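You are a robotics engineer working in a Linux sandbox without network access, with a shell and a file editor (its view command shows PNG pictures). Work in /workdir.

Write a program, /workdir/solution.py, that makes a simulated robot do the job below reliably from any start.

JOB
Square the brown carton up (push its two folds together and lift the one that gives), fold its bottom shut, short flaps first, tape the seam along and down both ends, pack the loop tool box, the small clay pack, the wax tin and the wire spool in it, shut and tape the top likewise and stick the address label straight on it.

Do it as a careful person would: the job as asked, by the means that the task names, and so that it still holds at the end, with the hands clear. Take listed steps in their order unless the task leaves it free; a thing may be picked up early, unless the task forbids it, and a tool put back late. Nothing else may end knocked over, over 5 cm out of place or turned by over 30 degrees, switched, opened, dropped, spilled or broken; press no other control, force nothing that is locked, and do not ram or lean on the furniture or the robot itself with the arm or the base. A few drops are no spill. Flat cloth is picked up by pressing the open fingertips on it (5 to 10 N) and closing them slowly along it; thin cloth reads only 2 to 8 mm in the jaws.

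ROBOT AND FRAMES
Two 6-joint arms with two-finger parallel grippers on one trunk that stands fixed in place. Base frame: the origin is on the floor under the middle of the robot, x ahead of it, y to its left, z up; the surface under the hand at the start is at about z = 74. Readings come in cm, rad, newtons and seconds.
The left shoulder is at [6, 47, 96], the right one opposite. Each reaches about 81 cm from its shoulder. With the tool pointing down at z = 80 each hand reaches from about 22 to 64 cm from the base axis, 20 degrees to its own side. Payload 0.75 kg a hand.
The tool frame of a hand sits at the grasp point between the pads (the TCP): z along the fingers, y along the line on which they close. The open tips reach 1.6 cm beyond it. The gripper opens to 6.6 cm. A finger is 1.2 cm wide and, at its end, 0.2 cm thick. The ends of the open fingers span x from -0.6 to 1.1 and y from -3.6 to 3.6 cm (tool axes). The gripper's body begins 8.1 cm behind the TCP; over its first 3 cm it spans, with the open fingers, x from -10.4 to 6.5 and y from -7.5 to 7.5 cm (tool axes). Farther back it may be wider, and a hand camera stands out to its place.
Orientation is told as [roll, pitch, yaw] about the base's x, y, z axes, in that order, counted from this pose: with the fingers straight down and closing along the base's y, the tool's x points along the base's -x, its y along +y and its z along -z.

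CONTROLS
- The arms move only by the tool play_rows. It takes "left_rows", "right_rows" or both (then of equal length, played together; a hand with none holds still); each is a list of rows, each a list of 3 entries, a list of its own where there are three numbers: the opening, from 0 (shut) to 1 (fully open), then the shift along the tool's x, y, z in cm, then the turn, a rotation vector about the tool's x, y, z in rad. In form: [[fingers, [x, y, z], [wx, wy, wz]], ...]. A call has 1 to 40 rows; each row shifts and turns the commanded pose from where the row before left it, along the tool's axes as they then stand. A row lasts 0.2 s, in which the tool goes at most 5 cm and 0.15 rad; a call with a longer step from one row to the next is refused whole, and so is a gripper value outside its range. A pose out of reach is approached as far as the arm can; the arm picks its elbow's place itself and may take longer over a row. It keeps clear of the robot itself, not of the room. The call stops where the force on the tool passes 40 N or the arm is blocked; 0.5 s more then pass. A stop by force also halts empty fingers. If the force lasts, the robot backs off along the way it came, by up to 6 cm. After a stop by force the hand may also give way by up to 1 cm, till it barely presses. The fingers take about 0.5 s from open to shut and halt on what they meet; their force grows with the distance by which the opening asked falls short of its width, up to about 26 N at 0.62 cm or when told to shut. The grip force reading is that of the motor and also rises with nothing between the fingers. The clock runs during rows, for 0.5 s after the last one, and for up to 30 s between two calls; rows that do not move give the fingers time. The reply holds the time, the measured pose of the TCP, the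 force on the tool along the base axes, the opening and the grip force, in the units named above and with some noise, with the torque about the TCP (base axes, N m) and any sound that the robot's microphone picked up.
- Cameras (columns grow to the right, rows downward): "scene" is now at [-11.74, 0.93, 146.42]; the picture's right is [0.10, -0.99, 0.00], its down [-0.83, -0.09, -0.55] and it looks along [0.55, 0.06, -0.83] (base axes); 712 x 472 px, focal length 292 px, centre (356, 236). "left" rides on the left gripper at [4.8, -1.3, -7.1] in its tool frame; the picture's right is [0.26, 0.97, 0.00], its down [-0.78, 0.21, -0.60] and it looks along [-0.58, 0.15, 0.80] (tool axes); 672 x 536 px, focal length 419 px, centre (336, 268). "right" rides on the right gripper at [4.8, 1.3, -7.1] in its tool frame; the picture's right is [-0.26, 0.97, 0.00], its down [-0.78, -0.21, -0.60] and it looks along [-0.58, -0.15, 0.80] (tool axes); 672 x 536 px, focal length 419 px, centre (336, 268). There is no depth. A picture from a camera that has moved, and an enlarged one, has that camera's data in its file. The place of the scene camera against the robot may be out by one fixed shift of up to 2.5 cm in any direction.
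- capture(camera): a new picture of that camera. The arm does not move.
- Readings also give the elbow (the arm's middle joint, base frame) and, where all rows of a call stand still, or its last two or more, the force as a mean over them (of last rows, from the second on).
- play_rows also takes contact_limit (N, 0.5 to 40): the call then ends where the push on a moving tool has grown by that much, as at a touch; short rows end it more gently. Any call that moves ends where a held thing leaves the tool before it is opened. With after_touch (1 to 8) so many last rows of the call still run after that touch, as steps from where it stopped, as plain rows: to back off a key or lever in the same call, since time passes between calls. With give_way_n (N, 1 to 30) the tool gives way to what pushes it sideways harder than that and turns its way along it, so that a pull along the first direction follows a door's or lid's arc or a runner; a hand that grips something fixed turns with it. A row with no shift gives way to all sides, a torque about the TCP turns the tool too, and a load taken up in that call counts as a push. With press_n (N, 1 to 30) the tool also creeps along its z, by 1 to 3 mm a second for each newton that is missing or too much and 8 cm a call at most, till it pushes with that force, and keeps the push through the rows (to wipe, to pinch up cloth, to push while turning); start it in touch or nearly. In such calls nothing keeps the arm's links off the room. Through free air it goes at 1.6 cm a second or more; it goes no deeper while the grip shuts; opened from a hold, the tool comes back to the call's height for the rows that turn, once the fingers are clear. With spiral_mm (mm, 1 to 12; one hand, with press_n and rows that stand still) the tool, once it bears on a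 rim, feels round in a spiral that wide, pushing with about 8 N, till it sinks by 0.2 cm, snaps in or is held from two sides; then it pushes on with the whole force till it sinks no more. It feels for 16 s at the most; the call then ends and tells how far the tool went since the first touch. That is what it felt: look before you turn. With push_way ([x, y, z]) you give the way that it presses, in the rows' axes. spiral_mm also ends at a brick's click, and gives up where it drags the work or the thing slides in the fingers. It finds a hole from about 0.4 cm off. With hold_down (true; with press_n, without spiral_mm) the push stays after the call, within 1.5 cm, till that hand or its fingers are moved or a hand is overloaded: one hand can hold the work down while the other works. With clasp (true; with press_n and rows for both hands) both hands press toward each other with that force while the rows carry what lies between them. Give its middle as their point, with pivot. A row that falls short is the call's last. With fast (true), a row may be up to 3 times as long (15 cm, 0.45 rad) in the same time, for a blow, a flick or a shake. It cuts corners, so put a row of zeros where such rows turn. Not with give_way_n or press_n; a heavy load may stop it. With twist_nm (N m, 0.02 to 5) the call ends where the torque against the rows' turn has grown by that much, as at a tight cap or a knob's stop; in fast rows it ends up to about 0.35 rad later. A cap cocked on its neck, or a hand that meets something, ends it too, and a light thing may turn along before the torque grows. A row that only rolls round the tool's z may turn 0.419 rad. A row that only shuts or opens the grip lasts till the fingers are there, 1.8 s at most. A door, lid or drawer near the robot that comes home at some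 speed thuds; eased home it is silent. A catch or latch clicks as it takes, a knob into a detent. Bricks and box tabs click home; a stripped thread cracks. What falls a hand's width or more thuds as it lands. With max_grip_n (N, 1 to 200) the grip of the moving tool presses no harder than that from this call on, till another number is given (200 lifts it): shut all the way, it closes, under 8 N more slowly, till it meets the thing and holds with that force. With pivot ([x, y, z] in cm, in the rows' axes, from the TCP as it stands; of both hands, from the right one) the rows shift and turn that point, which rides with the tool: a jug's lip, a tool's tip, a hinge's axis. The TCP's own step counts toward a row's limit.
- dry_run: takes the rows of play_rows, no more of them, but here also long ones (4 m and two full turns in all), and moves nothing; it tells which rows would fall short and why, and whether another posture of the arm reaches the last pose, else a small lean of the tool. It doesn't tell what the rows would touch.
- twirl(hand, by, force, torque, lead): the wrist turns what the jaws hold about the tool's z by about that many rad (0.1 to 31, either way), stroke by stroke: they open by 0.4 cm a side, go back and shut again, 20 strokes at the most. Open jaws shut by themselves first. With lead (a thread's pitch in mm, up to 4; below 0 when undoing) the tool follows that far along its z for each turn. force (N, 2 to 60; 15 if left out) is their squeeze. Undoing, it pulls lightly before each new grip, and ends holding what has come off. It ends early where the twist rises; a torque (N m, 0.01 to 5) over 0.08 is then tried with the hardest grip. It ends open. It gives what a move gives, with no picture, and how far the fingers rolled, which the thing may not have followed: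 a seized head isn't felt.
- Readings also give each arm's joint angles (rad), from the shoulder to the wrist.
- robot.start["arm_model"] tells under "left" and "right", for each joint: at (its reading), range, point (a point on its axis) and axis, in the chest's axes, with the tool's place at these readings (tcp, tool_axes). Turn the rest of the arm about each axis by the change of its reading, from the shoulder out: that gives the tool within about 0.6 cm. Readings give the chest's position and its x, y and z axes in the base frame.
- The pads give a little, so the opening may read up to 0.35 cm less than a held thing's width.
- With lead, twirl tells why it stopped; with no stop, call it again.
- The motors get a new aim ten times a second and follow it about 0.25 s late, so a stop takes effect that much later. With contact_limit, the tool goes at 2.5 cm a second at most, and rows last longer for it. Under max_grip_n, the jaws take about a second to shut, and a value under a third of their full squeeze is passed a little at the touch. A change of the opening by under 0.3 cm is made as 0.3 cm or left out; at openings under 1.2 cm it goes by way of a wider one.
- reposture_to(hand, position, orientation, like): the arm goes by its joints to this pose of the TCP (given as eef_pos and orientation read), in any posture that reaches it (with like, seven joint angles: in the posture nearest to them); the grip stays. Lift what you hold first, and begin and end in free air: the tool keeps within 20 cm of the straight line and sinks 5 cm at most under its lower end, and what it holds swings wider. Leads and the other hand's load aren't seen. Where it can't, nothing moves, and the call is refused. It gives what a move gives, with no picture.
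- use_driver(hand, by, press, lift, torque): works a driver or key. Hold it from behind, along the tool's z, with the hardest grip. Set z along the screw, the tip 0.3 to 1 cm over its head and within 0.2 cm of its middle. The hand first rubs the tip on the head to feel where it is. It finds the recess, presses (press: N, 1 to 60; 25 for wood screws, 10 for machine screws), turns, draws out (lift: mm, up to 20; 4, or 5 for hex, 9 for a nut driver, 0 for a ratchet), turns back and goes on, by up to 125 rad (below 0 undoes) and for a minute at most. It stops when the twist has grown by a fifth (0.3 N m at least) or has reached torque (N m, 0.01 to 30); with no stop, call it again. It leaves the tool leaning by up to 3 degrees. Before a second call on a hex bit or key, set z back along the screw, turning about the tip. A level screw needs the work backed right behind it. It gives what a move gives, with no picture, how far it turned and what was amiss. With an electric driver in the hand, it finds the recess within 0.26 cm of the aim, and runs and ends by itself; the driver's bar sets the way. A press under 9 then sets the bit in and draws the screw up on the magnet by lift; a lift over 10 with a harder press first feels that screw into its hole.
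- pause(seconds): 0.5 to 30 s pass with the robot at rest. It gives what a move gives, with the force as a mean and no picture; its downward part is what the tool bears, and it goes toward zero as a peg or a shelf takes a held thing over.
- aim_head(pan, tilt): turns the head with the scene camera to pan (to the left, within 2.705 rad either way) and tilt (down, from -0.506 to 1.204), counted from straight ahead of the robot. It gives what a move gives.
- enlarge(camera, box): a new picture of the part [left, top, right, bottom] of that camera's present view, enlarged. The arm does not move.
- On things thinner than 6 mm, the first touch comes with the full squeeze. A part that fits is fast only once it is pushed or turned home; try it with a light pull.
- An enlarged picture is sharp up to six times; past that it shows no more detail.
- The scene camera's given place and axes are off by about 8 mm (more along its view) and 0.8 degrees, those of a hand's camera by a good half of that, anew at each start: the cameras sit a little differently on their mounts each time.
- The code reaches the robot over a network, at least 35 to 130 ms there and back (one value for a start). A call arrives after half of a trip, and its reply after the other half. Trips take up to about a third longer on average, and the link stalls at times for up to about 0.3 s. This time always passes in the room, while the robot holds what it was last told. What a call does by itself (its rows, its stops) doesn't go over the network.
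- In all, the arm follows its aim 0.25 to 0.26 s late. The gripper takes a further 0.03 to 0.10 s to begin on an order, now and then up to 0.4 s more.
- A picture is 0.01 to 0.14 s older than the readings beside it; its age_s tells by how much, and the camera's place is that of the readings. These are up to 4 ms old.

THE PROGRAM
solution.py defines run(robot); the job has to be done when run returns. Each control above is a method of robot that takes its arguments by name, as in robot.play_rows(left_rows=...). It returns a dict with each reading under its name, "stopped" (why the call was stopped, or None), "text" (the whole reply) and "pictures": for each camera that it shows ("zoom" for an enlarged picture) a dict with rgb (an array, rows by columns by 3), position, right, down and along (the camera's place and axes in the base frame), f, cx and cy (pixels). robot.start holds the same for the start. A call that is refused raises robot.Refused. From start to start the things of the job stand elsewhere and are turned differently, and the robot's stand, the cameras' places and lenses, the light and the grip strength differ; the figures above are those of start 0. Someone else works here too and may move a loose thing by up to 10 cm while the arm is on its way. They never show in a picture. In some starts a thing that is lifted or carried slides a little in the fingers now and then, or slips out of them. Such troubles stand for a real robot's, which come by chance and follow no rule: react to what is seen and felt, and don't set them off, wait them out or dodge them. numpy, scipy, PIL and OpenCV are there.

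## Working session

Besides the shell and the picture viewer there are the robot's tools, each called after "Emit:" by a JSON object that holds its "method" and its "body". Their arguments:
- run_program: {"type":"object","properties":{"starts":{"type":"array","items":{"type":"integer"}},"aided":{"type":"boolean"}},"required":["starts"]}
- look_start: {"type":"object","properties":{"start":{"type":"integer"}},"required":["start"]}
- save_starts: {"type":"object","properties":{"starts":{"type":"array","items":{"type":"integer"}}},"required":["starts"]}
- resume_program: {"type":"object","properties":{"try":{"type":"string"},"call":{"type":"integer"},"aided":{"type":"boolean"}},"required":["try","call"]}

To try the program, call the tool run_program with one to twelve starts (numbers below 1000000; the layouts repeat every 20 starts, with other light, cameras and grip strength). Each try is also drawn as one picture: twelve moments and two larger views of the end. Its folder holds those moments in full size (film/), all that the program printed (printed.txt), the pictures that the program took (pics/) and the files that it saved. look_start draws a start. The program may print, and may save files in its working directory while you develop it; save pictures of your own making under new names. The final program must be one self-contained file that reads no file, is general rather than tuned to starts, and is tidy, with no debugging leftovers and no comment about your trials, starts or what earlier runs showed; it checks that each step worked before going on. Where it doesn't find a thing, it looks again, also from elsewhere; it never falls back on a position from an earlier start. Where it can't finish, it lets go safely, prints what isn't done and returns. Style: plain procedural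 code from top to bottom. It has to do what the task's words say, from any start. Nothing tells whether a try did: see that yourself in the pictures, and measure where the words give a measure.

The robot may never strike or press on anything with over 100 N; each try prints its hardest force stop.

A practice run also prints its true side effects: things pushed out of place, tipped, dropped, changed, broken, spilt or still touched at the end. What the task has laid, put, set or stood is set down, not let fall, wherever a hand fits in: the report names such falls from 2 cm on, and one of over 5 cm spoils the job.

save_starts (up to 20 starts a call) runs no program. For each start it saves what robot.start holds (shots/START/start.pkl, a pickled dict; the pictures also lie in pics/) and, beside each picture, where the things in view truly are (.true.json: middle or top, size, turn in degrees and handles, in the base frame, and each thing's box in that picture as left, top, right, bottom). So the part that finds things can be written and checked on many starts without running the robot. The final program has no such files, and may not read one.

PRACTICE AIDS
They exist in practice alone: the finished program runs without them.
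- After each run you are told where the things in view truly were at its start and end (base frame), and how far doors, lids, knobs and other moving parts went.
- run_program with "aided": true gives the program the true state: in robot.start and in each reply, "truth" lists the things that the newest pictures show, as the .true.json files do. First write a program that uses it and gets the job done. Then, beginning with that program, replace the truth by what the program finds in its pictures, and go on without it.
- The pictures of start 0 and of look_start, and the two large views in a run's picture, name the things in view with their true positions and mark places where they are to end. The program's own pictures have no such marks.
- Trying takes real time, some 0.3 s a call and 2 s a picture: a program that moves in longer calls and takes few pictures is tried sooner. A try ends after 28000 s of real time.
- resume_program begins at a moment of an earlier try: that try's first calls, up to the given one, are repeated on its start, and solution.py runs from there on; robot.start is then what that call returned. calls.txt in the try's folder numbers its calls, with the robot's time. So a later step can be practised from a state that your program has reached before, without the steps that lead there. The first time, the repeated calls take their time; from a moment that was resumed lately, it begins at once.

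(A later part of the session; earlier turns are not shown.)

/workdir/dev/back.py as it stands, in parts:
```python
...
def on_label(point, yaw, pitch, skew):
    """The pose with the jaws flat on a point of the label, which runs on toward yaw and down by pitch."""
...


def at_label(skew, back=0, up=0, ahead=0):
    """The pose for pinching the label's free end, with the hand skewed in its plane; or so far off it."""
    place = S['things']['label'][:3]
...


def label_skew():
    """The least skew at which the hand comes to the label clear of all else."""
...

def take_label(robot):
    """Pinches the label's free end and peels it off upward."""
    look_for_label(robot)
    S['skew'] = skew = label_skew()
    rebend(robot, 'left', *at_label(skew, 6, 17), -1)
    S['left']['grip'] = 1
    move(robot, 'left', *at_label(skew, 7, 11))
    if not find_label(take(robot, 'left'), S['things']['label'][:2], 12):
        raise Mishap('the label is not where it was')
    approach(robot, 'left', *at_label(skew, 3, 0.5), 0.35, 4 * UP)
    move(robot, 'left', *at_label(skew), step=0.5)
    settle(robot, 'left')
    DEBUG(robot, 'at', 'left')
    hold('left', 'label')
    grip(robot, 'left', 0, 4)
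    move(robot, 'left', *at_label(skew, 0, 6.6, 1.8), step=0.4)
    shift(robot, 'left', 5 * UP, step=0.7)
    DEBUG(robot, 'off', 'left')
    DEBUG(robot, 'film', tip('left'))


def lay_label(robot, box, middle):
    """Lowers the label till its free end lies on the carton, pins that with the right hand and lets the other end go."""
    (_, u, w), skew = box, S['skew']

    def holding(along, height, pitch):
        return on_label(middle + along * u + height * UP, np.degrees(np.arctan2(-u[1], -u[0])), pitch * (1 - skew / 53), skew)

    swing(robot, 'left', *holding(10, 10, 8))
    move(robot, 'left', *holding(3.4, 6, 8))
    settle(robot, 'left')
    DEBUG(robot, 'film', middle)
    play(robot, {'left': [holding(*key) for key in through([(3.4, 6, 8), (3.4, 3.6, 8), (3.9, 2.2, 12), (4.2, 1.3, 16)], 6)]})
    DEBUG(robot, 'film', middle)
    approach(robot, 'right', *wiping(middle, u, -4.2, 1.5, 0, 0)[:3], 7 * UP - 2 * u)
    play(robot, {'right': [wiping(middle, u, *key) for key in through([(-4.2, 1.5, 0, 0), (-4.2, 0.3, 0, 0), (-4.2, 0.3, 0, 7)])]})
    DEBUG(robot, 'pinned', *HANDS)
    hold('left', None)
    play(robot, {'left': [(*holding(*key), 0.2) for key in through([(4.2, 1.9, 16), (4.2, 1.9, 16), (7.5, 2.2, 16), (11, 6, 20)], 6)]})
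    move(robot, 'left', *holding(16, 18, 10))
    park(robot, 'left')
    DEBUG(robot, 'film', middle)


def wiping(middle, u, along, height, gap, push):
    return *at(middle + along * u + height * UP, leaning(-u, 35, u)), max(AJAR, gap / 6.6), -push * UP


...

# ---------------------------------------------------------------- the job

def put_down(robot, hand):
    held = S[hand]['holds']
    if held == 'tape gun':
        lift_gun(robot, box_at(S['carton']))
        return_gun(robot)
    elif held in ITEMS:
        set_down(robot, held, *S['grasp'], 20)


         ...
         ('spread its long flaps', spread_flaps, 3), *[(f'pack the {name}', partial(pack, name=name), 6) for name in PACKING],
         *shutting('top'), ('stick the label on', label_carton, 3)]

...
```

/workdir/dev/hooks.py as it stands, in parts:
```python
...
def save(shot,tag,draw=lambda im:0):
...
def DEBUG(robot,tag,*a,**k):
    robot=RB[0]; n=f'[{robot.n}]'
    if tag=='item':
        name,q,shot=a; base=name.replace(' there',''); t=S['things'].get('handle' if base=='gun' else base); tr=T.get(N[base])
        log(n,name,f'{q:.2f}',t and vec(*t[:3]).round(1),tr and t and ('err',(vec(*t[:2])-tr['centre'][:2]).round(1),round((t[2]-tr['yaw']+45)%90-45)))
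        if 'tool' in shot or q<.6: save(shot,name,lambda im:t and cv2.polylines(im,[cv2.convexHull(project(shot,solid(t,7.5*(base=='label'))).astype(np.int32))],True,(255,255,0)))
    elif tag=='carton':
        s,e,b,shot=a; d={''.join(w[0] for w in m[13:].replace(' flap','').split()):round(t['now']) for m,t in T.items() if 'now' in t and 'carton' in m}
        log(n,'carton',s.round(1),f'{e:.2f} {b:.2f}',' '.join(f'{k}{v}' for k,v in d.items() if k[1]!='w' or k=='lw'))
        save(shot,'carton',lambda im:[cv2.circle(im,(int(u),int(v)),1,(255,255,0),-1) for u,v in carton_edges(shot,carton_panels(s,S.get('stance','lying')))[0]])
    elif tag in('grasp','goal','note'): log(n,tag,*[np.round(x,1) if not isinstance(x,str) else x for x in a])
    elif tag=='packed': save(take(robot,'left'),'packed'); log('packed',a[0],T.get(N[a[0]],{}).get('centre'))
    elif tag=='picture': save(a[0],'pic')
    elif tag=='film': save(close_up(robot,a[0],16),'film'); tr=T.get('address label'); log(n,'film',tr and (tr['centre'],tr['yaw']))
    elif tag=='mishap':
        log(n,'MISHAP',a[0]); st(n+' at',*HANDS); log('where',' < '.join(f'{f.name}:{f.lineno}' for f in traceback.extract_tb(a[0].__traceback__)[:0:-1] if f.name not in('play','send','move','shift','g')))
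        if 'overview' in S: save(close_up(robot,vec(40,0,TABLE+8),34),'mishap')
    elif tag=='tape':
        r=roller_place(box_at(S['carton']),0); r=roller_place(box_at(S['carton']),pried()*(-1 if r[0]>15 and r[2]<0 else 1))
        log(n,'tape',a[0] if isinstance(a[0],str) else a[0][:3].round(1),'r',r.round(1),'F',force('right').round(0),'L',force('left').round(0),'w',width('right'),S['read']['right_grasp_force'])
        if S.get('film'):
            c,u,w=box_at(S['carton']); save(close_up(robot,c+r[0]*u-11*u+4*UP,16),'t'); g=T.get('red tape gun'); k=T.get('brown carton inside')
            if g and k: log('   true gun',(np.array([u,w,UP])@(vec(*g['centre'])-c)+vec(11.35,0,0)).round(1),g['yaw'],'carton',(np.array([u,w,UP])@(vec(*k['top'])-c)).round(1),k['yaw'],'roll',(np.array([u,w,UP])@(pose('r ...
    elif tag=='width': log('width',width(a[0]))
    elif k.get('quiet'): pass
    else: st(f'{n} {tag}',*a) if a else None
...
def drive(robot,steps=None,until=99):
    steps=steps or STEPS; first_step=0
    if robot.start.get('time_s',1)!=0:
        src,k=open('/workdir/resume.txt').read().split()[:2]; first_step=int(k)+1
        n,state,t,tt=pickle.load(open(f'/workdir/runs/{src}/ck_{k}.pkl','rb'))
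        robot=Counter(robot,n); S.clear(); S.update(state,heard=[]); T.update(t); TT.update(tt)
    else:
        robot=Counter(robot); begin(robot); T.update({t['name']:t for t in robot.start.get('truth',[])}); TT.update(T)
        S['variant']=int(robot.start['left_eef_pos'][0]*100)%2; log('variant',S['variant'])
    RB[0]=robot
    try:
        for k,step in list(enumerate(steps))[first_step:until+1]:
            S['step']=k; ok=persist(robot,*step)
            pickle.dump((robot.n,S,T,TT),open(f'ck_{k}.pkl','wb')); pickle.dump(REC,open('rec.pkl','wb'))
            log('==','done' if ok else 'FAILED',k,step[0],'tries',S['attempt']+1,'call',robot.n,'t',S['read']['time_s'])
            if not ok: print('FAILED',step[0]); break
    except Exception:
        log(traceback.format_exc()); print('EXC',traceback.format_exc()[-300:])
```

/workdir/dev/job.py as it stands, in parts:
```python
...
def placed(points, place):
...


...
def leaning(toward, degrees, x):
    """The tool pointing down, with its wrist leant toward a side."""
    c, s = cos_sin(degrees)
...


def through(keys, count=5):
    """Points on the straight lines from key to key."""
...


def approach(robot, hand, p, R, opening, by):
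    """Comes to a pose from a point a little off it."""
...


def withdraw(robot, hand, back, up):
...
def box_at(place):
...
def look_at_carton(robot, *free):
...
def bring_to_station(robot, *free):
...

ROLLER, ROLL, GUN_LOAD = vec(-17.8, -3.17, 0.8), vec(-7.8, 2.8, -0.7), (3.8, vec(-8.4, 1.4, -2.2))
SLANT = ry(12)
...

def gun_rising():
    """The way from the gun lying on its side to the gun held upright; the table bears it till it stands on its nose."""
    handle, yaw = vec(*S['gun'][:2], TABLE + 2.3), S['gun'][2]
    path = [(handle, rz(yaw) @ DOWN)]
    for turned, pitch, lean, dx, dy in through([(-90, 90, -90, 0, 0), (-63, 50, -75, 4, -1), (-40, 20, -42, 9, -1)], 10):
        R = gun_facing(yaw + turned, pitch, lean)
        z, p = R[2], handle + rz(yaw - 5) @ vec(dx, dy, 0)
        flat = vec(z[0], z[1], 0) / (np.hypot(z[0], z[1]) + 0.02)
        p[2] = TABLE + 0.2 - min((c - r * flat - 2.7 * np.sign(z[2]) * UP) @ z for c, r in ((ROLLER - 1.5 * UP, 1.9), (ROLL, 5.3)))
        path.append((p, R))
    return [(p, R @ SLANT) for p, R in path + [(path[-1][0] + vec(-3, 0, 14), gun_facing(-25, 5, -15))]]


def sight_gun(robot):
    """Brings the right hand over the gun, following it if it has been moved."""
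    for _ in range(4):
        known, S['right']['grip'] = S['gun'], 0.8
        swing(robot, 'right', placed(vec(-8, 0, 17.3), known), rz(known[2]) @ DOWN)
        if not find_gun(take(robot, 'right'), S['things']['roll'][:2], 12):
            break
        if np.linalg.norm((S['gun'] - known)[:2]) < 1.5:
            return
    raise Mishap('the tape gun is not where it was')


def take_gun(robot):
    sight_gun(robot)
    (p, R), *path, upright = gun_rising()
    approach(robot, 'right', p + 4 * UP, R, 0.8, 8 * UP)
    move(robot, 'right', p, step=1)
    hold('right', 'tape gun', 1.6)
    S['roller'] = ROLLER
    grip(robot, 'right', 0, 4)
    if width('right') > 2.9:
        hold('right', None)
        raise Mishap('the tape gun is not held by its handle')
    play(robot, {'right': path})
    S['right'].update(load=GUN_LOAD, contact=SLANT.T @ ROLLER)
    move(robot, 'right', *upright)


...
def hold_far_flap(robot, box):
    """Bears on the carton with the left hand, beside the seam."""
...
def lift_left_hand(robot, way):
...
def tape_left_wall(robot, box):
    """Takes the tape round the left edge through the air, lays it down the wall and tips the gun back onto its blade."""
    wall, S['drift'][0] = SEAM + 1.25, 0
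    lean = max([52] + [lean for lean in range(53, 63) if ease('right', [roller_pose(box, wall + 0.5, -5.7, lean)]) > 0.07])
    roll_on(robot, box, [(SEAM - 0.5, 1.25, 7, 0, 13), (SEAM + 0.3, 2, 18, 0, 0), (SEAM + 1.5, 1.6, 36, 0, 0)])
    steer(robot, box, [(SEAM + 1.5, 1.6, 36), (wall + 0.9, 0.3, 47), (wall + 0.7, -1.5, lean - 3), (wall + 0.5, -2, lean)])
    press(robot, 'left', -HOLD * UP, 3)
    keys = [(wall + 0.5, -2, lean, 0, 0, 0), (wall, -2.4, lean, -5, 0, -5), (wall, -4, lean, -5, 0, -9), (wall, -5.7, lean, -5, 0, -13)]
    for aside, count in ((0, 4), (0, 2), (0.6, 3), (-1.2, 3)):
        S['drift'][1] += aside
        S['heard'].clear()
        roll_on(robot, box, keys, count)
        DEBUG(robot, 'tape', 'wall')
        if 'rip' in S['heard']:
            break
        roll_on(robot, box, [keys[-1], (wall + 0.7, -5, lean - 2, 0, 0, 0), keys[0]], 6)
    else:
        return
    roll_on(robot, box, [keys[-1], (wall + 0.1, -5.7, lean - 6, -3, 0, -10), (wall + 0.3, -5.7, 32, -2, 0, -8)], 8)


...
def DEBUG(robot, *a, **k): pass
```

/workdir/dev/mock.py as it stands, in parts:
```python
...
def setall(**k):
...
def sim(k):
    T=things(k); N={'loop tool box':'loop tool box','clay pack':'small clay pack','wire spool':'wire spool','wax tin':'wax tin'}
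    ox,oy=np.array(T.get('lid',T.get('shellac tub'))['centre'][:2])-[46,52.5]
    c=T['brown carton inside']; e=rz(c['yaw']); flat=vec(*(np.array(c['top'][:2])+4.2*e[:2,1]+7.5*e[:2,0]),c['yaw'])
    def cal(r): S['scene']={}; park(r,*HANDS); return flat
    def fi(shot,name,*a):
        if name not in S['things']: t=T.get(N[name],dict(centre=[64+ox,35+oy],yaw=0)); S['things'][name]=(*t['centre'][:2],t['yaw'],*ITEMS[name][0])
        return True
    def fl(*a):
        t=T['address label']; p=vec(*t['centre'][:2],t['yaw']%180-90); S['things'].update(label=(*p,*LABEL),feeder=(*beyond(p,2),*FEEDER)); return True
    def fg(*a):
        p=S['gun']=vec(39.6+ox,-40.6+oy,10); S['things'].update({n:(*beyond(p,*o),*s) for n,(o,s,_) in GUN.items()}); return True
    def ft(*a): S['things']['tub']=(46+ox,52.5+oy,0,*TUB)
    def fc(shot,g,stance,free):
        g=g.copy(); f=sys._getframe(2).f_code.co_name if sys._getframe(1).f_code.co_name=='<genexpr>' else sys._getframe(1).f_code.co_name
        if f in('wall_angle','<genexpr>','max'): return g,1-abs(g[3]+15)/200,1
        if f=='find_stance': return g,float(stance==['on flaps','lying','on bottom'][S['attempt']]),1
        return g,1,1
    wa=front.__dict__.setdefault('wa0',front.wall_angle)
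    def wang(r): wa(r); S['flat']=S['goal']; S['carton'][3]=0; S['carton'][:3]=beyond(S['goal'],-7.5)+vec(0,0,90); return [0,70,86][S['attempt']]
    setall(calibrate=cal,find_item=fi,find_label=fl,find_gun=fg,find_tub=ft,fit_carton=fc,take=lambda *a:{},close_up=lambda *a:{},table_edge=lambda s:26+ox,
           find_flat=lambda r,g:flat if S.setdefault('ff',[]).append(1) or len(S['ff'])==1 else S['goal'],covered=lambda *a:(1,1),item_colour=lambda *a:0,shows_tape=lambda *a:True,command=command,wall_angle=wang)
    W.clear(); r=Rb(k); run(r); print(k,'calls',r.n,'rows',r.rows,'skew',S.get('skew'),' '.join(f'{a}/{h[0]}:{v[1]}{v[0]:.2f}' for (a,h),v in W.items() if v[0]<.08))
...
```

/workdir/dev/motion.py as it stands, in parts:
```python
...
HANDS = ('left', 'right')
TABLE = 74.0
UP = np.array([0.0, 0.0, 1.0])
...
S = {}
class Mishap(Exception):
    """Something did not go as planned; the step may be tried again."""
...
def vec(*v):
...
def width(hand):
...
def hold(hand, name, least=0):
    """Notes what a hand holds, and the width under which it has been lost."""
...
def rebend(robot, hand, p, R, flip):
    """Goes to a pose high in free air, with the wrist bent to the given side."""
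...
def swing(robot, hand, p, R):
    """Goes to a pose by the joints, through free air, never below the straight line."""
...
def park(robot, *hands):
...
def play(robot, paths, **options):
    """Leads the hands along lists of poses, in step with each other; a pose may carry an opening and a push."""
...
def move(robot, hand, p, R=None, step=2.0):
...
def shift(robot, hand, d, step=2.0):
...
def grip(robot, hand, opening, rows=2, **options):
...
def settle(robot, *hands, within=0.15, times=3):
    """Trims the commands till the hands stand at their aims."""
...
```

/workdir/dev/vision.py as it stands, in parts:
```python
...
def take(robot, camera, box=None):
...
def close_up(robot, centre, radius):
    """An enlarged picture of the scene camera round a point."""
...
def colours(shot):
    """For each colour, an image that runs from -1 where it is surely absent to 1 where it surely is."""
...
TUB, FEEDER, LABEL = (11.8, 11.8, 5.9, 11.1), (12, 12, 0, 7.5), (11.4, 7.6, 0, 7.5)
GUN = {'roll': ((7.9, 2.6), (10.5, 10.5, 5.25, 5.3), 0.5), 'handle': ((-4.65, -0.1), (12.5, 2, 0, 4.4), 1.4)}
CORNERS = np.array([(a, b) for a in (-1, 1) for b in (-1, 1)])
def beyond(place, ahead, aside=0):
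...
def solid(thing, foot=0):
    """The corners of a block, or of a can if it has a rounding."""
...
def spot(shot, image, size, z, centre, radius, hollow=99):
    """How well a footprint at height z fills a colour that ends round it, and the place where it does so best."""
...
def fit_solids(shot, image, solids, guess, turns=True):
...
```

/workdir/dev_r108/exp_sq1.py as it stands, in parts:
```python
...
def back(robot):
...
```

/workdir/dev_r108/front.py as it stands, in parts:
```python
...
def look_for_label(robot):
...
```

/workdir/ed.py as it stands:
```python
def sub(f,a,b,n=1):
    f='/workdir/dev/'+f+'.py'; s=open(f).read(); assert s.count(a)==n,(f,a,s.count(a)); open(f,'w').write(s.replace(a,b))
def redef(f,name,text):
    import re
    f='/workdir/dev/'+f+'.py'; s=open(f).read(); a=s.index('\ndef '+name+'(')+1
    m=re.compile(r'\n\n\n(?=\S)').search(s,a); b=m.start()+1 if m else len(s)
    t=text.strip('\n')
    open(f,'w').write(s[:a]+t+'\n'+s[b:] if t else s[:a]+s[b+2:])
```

View /workdir/v/a.png

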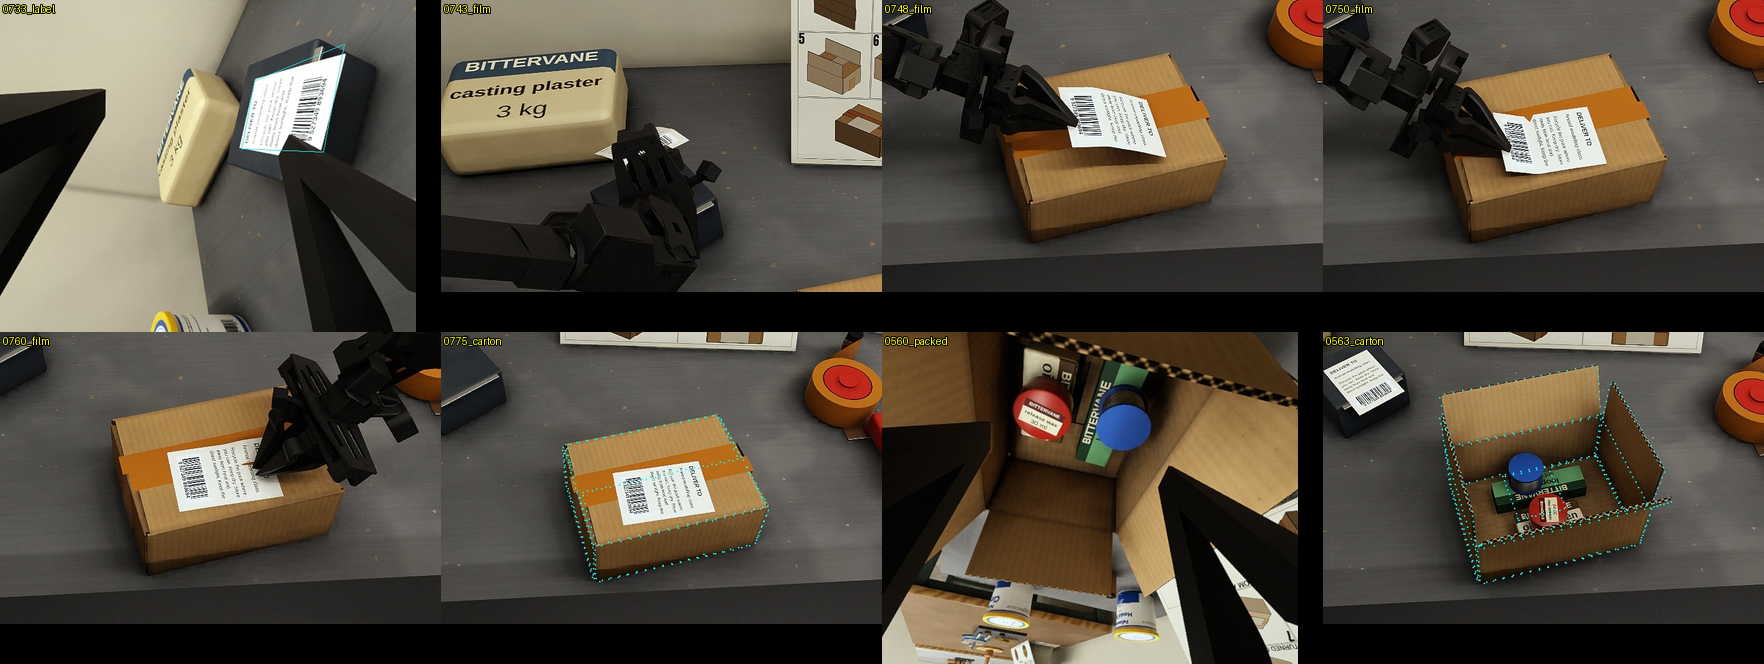

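```bash
cd /workdir && grep -h "left the tool\|is not in the" runs/*/log.txt | grep -v flap | cut -c1-150 | sort | uniq -c | sort -rn | head -8; cat > /tmp/e.py <<'E'
from ed import *
f='job'
sub(f,"ROLLER, ROLL, GUN_LOAD = vec(-17.8, -3.17, 0.8), vec(-7.8, 2.8, -0.7), (3.8, vec(-8.4, 1.4, -2.2))","ROLLER, ROLL, GUN_LOAD = vec(-18.5, -3.17, 0.8), vec(-8.5, 2.8, -0.7), (3.8, vec(-9.1, 1.4, -2.3))")
sub('vision',"GUN = {'roll': ((7.9, 2.6), (10.5, 10.5, 5.25, 5.3), 0.5), 'handle': ((-4.65, -0.1),","GUN = {'roll': ((8.6, 2.6), (10.5, 10.5, 5.25, 5.3), 0.5), 'handle': ((-3.95, -0.1),")
sub(f,"def gun_rising():","def gun_rising(place):")
sub(f,"handle, yaw = vec(*S['gun'][:2], TABLE + 2.3), S['gun'][2]","handle, yaw = vec(*place[:2], TABLE + 2.3), place[2]")
sub(f,"placed(vec(-8, 0, 17.3), known)","placed(vec(-7.3, 0, 17.3), known)")
sub(f,"""    (p, R), *path, upright = gun_rising()
""","""    if 'gun home' not in S or np.linalg.norm((S['gun'] - S['gun home'])[:2]) > 4:
        S['gun home'] = S['gun']
    (p, R), *path, upright = gun_rising(S['gun'])
""")
sub(f,"""    *path, upright = gun_rising()
""","""    *path, upright = gun_rising(S['gun home'])
""")
sub(f,"wall + 0.5, -5.7, lean","wall + 0.5, -5.2, lean")
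sub(f,"(wall, -4, lean, -5, 0, -9), (wall, -5.7, lean, -5, 0, -13)","(wall, -3.8, lean, -5, 0, -9), (wall, -5.2, lean, -5, 0, -13)")
sub(f,"(wall + 0.7, -5, lean - 2, 0, 0, 0)","(wall + 0.7, -4.6, lean - 2, 0, 0, 0)")
sub(f,"(wall + 0.1, -5.7, lean - 6, -3, 0, -10), (wall + 0.3, -5.7, 32, -2, 0, -8)","(wall + 0.1, -5.2, lean - 6, -3, 0, -10), (wall + 0.3, -5.2, 32, -2, 0, -8)")

redef('vision','find_label','''
def spot_label(shot, centre, radius, height):
    """The place of a label that lies level at a height over the table, or None."""
    white = colours(shot)['white']
    match, place = spot(shot, white, LABEL, TABLE + height, centre, radius)
    DEBUG(None, 'note', 'label match', 100 * match, place)
    return fit_solids(shot, white, lambda x: [solid((*x, *LABEL[:3], height), height)], place) if match > 0.5 else None


def find_label(shot, centre, radius):
    place = spot_label(shot, centre, radius, LABEL[3])
    if place is not None:
        S['things'].update(label=(*place, *LABEL), feeder=(*beyond(place, 2), *FEEDER))
    DEBUG(None, 'item', 'label', 1, shot)
    return place is not None
''')
f='back'
redef(f,'take_label','''
def take_label(robot):
    """Pinches the label's free end and peels it off upward."""
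    look_for_label(robot)
    S['skew'] = skew = label_skew()
    rebend(robot, 'left', *at_label(skew, 6, 17), -1)
    S['left']['grip'] = 1
    move(robot, 'left', *at_label(skew, 7, 11))
    known = S['things']['label'][:2]
    seen = spot_label(take(robot, 'left'), known, 12, LABEL[3])
    if seen is None or np.linalg.norm(seen[:2] - known) > 2:
        raise Mishap('the label is not where it was')
    approach(robot, 'left', *at_label(skew, 3, 0.5), 0.35, 4 * UP)
    move(robot, 'left', *at_label(skew), step=0.5)
    settle(robot, 'left')
    DEBUG(robot, 'at', 'left')
    hold('left', 'label')
    grip(robot, 'left', 0, 4)
    move(robot, 'left', *at_label(skew, 0, 6.6, 1.8), step=0.4)
    shift(robot, 'left', 5 * UP, step=0.7)
    DEBUG(robot, 'off', 'left')


def label_on_carton(robot, height=0):
    """The place at which the head sees the label on the carton, or so high over it; or None."""
    c = box_at(S['carton'])[0] + height * UP
    shot = close_up(robot, c, 16)
    DEBUG(robot, 'label', shot)
    return spot_label(shot, c, 7, c[2] + 0.2 - TABLE)


def wiping(middle, along, height, gap, push):
    u = box_at(S['carton'])[1]
    return *at(middle + along * u + height * UP, leaning(-u, 35, u)), max(AJAR, gap / 6.6), -push * UP
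''')
redef(f,'lay_label','''
def lay_label(robot):
    """Lowers the label till its free end lies on the carton, pins that with the right hand, lets the other end go and dabs it down."""
    (c, u, w), skew = box_at(S['carton']), S['skew']
    middle = c - 3.1 * w - skew / 25 * u + 0.2 * UP

    def holding(along, height, pitch):
        return on_label(middle + along * u + height * UP, S['carton'][YAW] - 90, pitch * (1 - skew / 53), skew)

    swing(robot, 'left', *holding(10, 10, 8))
    move(robot, 'left', *holding(3.4, 6, 8))
    settle(robot, 'left')
    if label_on_carton(robot, 4) is None:
        hold('left', None)
        raise Mishap('the label is not in the left hand')
    play(robot, {'left': [holding(*key) for key in through([(3.4, 6, 8), (3.4, 3.6, 8), (3.9, 2.2, 12), (4.2, 1.3, 16)], 6)]})
    approach(robot, 'right', *wiping(middle, -4.2, 1.5, 0, 0)[:3], 7 * UP - 2 * u)
    keys = [(-4.2, 1.5, 0, 0), (-4.2, 0.3, 0, 0), (-4.2, 0.3, 0, 7)]
    play(robot, {'right': [wiping(middle, *key) for key in through(keys)]})
    DEBUG(robot, 'pinned', *HANDS)
    hold('left', None)
    play(robot, {'left': [(*holding(*key), 0.2) for key in through([(4.2, 1.9, 16), (4.2, 1.9, 16), (7.5, 2.2, 16), (11, 6, 20)], 6)]})
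    move(robot, 'left', *holding(16, 18, 10))
    park(robot, 'left')
    keys = keys[:0:-1]
    for along in (-1.5, 1.5):
        keys += [(along - 1.5, 2, 0, 0), (along, 1.2, 0, 0), (along, 0.3, 0, 4), (along, 0.3, 0, 0)]
    play(robot, {'right': [wiping(middle, *key) for key in through(keys + [(1.5, 7, 0, 0)])]})
''')
s=open('dev/back.py').read()
a=s.index("def wiping(middle, u,"); b=s.index("# ---------------------------------------------------------------- the job")
s=s[:a]+'''def put_label_on(robot):
    bring_to_station(robot)
    if label_on_carton(robot) is None:
        S['things']['carton'] = (*S['carton'][:3], WIDTH + 1, LENGTH + 1, 0, WALL + 0.5)
        take_label(robot)
        lay_label(robot)
        park(robot, *HANDS)
    return label_on_carton(robot) is not None


def rub_label_down(robot):
    """With the carton held, wipes along the label's middle and its edges; then checks that it lies straight."""
    box = look_at_carton(robot)
    place = label_on_carton(robot)
    if place is None:
        return False
    middle, keys = vec(*place[:2], box[0][2] + 0.2), [(5, 2.5, 0, 0)]
    hold_far_flap(robot, box)
    approach(robot, 'right', *wiping(middle, *keys[0])[:3], 7 * UP - 2 * box[1])
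    for gap in (0, 4.6):
        keys += [(5, 2.5, gap, 0), (5, 0.3, gap, 0), *[(along, 0.3, gap, 7) for along in (5, 2, -1.5, -5)], (-5, 0.3, gap, 0), (-5, 2.5, gap, 0)]
    play(robot, {'right': [wiping(middle, *key) for key in through(keys)]})
    withdraw(robot, 'right', 6, 5)
    lift_left_hand(robot, box[2])
    look_at_carton(robot)
    place = label_on_carton(robot)
    return place is not None and abs((place[YAW] - S['carton'][YAW]) % 180 - 90) < 8


'''+s[b:]
open('dev/back.py','w').write(s)
sub(f,"('stick the label on', label_carton, 3)]","('put the label on', put_label_on, 4), ('rub it down, straight', rub_label_down, 2)]")
sub(f,"""    elif held in ITEMS:
""","""    elif held == 'label':
        shift(robot, hand, 8 * UP)
        lay_label(robot)
    elif held in ITEMS:
""")
sub('hooks',"    elif tag=='film':","    elif tag=='label': save(a[0],'lab'); tr=T.get('address label'); k=T.get('brown carton'); log(n,'label true',tr and (tr['centre'],tr['yaw']),k and k['yaw'])\n    elif tag=='film':")
sub('hooks',"    elif tag=='width': log('width',width(a[0]))","    elif tag=='width': log('width',width(a[0])) if abs(width(a[0])-.3)>.12 else 0")
sub('hooks',"'call',robot.n,'t',S['read']['time_s'])","'call',robot.n,'t',S['read']['time_s'],*(('gun',TT['red tape gun']['centre'][:2],TT['red tape gun']['yaw']) if k in(1,7,16) and 'red tape gun' in TT else ()))")
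sub('mock',"setall(calibrate=cal,","setall(spot_label=lambda s,c,r,h:(vec(*c[:2],101) if h<8 or 'skew' in S else None),calibrate=cal,")
E
PYTHONPATH=/workdir python3 /tmp/e.py; python3 dev/mock.py "[2,6,18]"; grep -n "def wiping" dev/back.py
```

```text
      2   [202] STOP stopped in row 5 (left hand): the held thing left the tool; the commanded pose is now the measured one
      1   [84] STOP stopped in row 5 (left hand): the held thing left the tool; the commanded pose is now the measured one
      1   [589] STOP stopped in row 5 (left hand): the held thing left the tool; the commanded pose is now the measured one
      1   [501] STOP stopped in row 5 (left hand): the held thing left the tool; the commanded pose is now the measured one
      1   [496] STOP stopped in row 1 (left hand): the held thing left the tool; the commanded pose is now the measured one
      1   [495] STOP stopped in row 5 (left hand): the held thing left the tool; the commanded pose is now the measured one
      1   [483] STOP stopped in row 5 (right hand): the held thing left the tool; the commanded pose is now the measured one
      1   [481] STOP stopped in row 5 (right hand): the held thing left the tool; the commanded pose is now the measured one
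The carton is packed, taped and labelled.
2 calls 451 rows 4388 skew -15 
The carton is packed, taped and labelled.
6 calls 451 rows 4368 skew 0 press_long_flaps/l:hi50.06
The carton is packed, taped and labelled.
18 calls 467 rows 4509 skew -45 press_long_flaps/l:hi50.06 lay_label/l:hi50.01
111:def wiping(middle, along, height, gap, push):
```

Emit:
{"method": "run_program", "body": {"starts": [30,31,32,33,34,35,36,37,38,39,44,48], "aided": true}}

```text
start 30: the program ran to its end; ended at 1805 s after 861 calls; force stops 0; side effects: none; picture: runs/112_start30/film.png
truly, at the start (base frame, cm): brown carton middle [46.3, -6.7, 74.2], turned -142.0 degrees; loop tool box middle [42.5, 21.7, 75.2], turned -135.0 degrees; brown carton inside top [43.8, -3.4, 81.8], turned -142.0 degrees; small clay pack middle [34.4, 9.8, 75.6], turned -152.0 degrees; wax tin middle [29.2, 34.7, 75.3], turned 20.0 degrees; wire spool middle [39.2, 32.2, 75.7], turned -14.0 degrees; address label middle [56.8, 20.9, 81.5], turned -91.0 degrees; lid middle [41.0, 47.5, 84.6], turned -90.0 degrees; brown carton back bottom flap middle [29.2, -9.2, 75.1], turned to 0.0 degrees (shut 90.0, open 0.0); shellac tub middle [41.0, 47.5, 79.4], turned -90.0 degrees; brown carton front bottom flap middle [41.0, 0.1, 74.2], turned to 0.0 degrees (shut 90.0, open 0.0); brown carton back wall middle [34.5, -16.0, 75.1], turned to 178.0 degrees (shut 90.0, open 0.0); brown carton left bottom flap middle [44.0, 1.9, 74.8], turned to 0.0 degrees (shut 90.0, open 0.0); label feeder middle [59.4, 20.9, 77.7], turned -91.0 degrees; brown carton left wall middle [49.1, -4.6, 74.8], turned to 2.0 degrees (shut 90.0, open 0.0); brown carton back top flap middle [39.9, -22.8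, 75.1], turned to 0.0 degrees (shut 90.0, open 0.0)
truly, at the end (base frame, cm): brown carton middle [41.4, -9.0, 79.0], turned -79.0 degrees; address label middle [30.8, -11.2, 84.0], turned -169.0 degrees; lid middle [41.0, 47.5, 84.6], turned -90.0 degrees; lid middle [41.0, -67.0, 84.6], turned -90.0 degrees; shellac tub middle [41.0, 47.5, 79.4], turned -90.0 degrees; clay slip tub middle [41.0, -67.0, 79.4], turned -90.0 degrees; red tape gun middle [44.7, -43.3, 76.9], turned 7.0 degrees
truly, parts that move: brown carton back bottom flap turns from 90 (shut) to 0 (open) degrees: 0 at the start, -24.3 to 90.8 on the way, 90 at the end; brown carton front bottom flap turns from 90 (shut) to 0 (open) degrees: 0 at the start, -25.8 to 90.8 on the way, 90 at the end; brown carton back wall turns from 90 (shut) to 0 (open) degrees: 178 at the start, 45 to 178 on the way, 91.6 at the end; brown carton left bottom flap turns from 90 (shut) to 0 (open) degrees: 0 at the start, 0 to 164.9 on the way, 89.7 at the end; brown carton left wall turns from 90 (shut) to 0 (open) degrees: 2 at the start, 2 to 135 on the way, 88.4 at the end; brown carton back top flap turns from 90 (shut) to 0 (open) degrees: 0 at the start, -38.2 to 90.8 on the way, 90.6 at the end; brown carton front top flap turns from 90 (shut) to 0 (open) degrees: 0 at the start, -36.5 to 90.5 on the way, 90.4 at the end; brown carton left top flap turns from 90 (shut) to 0 (open) degrees: 0 at the start, 0 to 145 on the way, 92.7 at the end
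While trying to put the label on: the label is not where it was
While trying to put the label on: the label is not where it was

start 31: the program ran to its end; ended at 1173 s after 567 calls; force stops 0; side effects: none; picture: runs/112_start31/film.png
truly, at the start (base frame, cm): brown carton middle [41.9, -7.4, 74.2], turned -70.0 degrees; loop tool box middle [61.0, 6.2, 75.2], turned 21.0 degrees; brown carton inside top [37.9, -8.8, 81.8], turned -70.0 degrees; small clay pack middle [39.3, 14.4, 75.6], turned 167.0 degrees; wax tin middle [47.5, 24.2, 75.3], turned 33.0 degrees; wire spool middle [41.5, 35.9, 75.7], turned -100.0 degrees; address label middle [64.5, 23.0, 81.5], turned -105.0 degrees; brown carton left bottom flap middle [32.9, -6.8, 74.8], turned to 0.0 degrees (shut 90.0, open 0.0); brown carton front bottom flap middle [33.7, -10.3, 74.2], turned to 0.0 degrees (shut 90.0, open 0.0); brown carton left wall middle [40.7, -4.1, 74.8], turned to 2.0 degrees (shut 90.0, open 0.0); brown carton back bottom flap middle [38.7, -24.4, 75.1], turned to 0.0 degrees (shut 90.0, open 0.0); lid middle [51.0, 47.5, 84.6], turned -90.0 degrees; brown carton back wall middle [46.9, -21.5, 75.1], turned to 178.0 degrees (shut 90.0, open 0.0); brown carton left top flap middle [48.4, -1.3, 74.8], turned to 0.0 degrees (shut 90.0, open 0.0); brown carton front top flap middle [50.0, -4.5, 74.2], turned to 0.0 degrees (shut 90.0, open 0.0); shellac tub middle [51.0, 47.5, 79.4], turned -90.0 degrees
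truly, at the end (base frame, cm): brown carton middle [30.0, -13.1, 86.4], turned -77.0 degrees; loop tool box middle [56.3, 33.4, 75.2], turned 40.0 degrees; brown carton inside top [37.5, -11.4, 90.6], turned -77.0 degrees; small clay pack middle [44.8, 15.4, 75.6], turned -180.0 degrees; wax tin middle [47.5, 24.2, 75.3], turned 33.0 degrees; wire spool middle [41.5, 35.9, 75.7], turned -100.0 degrees; address label middle [64.5, 23.0, 81.5], turned -105.0 degrees; lid middle [51.0, 47.5, 84.6], turned -90.0 degrees; lid middle [51.0, -67.0, 84.6], turned -90.0 degrees; shellac tub middle [51.0, 47.5, 79.4], turned -90.0 degrees; clay slip tub middle [51.0, -67.0, 79.4], turned -90.0 degrees; brown carton right wall middle [40.0, -22.6, 86.4], turned to 87.9 degrees (shut 90.0, open 0.0); brown carton right bottom flap middle [39.3, -18.8, 90.8], turned to 90.7 degrees (shut 90.0, open 0.0)
truly, parts that move: brown carton left bottom flap turns from 90 (shut) to 0 (open) degrees: 0 at the start, 0 to 155.2 on the way, 93.9 at the end; brown carton front bottom flap turns from 90 (shut) to 0 (open) degrees: 0 at the start, -25.9 to 90.5 on the way, 90.4 at the end; brown carton left wall turns from 90 (shut) to 0 (open) degrees: 2 at the start, 2 to 135 on the way, 87.9 at the end; brown carton back bottom flap turns from 90 (shut) to 0 (open) degrees: 0 at the start, -25 to 90.4 on the way, 90.3 at the end; brown carton back wall turns from 90 (shut) to 0 (open) degrees: 178 at the start, 45 to 178 on the way, 92.1 at the end; brown carton left top flap turns from 90 (shut) to 0 (open) degrees: 0 at the start, 0 to 0.8 on the way, 0.7 at the end; brown carton front top flap turns from 90 (shut) to 0 (open) degrees: 0 at the start, -2.7 to 2.4 on the way, -0.1 at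 the end; brown carton back top flap turns from 90 (shut) to 0 (open) degrees: 0 at the start, -1.4 to 5.7 on the way, -0.8 at the end
While trying to make room: the loop tool box has been moved
FAILED tape the bottom

start 32: the program ran to its end; ended at 2032 s after 967 calls; force stops 2, the hardest at 43 N; side effects: none; picture: runs/112_start32/film.png
truly, at the start (base frame, cm): brown carton middle [46.8, -9.1, 74.2], turned -77.0 degrees; loop tool box middle [45.8, 16.2, 75.2], turned 32.0 degrees; brown carton inside top [42.7, -10.0, 81.8], turned -77.0 degrees; small clay pack middle [32.6, 15.7, 75.6], turned 1.0 degrees; wax tin middle [33.3, 30.4, 75.3], turned -177.0 degrees; wire spool middle [54.8, 31.3, 75.7], turned -152.0 degrees; address label middle [59.9, 14.1, 81.5], turned -76.0 degrees; brown carton left bottom flap middle [38.0, -7.5, 74.8], turned to 0.0 degrees (shut 90.0, open 0.0); brown carton front bottom flap middle [38.4, -11.0, 74.2], turned to 0.0 degrees (shut 90.0, open 0.0); brown carton left wall middle [46.0, -5.7, 74.8], turned to 2.0 degrees (shut 90.0, open 0.0); brown carton back bottom flap middle [41.7, -25.6, 75.1], turned to 0.0 degrees (shut 90.0, open 0.0); lid middle [46.0, 47.5, 84.6], turned -90.0 degrees; brown carton left top flap middle [54.1, -3.9, 74.8], turned to 0.0 degrees (shut 90.0, open 0.0); brown carton back wall middle [50.1, -23.7, 75.1], turned to 178.0 degrees (shut 90.0, open 0.0); brown carton front top flap middle [55.2, -7.2, 74.2], turned to 0.0 degrees (shut 90.0, open 0.0); shellac tub middle [46.0, 47.5, 79.4], turned -90.0 degrees
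truly, at the end (base frame, cm): brown carton middle [41.0, -8.6, 79.0], turned -77.0 degrees; address label middle [30.2, -11.2, 84.0], turned -167.0 degrees; lid middle [46.0, 47.5, 84.6], turned -90.0 degrees; lid middle [46.0, -67.0, 84.6], turned -90.0 degrees; shellac tub middle [46.0, 47.5, 79.4], turned -90.0 degrees; clay slip tub middle [46.0, -67.0, 79.4], turned -90.0 degrees; red tape gun middle [50.0, -42.9, 76.9], turned 4.0 degrees
truly, parts that move: brown carton left bottom flap turns from 90 (shut) to 0 (open) degrees: 0 at the start, 0 to 161.4 on the way, 89.7 at the end; brown carton front bottom flap turns from 90 (shut) to 0 (open) degrees: 0 at the start, -25.4 to 90.7 on the way, 90 at the end; brown carton left wall turns from 90 (shut) to 0 (open) degrees: 2 at the start, 2 to 135 on the way, 88.9 at the end; brown carton back bottom flap turns from 90 (shut) to 0 (open) degrees: 0 at the start, -25 to 91 on the way, 90 at the end; brown carton left top flap turns from 90 (shut) to 0 (open) degrees: 0 at the start, 0 to 162.1 on the way, 98.2 at the end; brown carton back wall turns from 90 (shut) to 0 (open) degrees: 178 at the start, 45 to 178 on the way, 91.1 at the end; brown carton front top flap turns from 90 (shut) to 0 (open) degrees: 0 at the start, -75.2 to 90.8 on the way, 90.7 at the end; brown carton back top flap turns from 90 (shut) to 0 (open) degrees: 0 at the start, -43.4 to 91 on the way, 90.8 at the end
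While trying to tape the bottom: stopped in row 4 (right hand): the force on the tool passed its limit at 40 N (the readings are from after the stop); the commanded pose is now the measured one
While trying to spread its long flaps: stopped in row 12 (right hand): the force on the tool passed its limit at 43 N (the readings are from after the stop); the commanded pose is now the measured one

start 33: the program ran to its end; ended at 1234 s after 627 calls; force stops 3, the hardest at 49 N; side effects: none; picture: runs/112_start33/film.png
truly, at the start (base frame, cm): brown carton middle [42.2, -6.5, 74.2], turned -59.0 degrees; loop tool box middle [55.9, 34.5, 75.2], turned 171.0 degrees; brown carton inside top [38.6, -8.6, 81.8], turned -59.0 degrees; small clay pack middle [44.7, 14.4, 75.6], turned 60.0 degrees; wax tin middle [33.1, 19.7, 75.3], turned -53.0 degrees; wire spool middle [32.7, 39.3, 75.7], turned 145.0 degrees; address label middle [60.5, 21.2, 81.5], turned -94.0 degrees; brown carton left bottom flap middle [33.3, -7.7, 74.8], turned to 0.0 degrees (shut 90.0, open 0.0); brown carton left wall middle [40.4, -3.5, 74.8], turned to 2.0 degrees (shut 90.0, open 0.0); brown carton front bottom flap middle [34.8, -10.9, 74.2], turned to 0.0 degrees (shut 90.0, open 0.0); brown carton left top flap middle [47.5, 0.7, 74.8], turned to 0.0 degrees (shut 90.0, open 0.0); brown carton front top flap middle [49.6, -2.1, 74.2], turned to 0.0 degrees (shut 90.0, open 0.0); lid middle [46.0, 47.5, 84.6], turned -90.0 degrees; brown carton back bottom flap middle [42.4, -23.8, 75.1], turned to 0.0 degrees (shut 90.0, open 0.0); brown carton back wall middle [49.8, -19.4, 75.1], turned to 178.0 degrees (shut 90.0, open 0.0); shellac tub middle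 [46.0, 47.5, 79.4], turned -90.0 degrees
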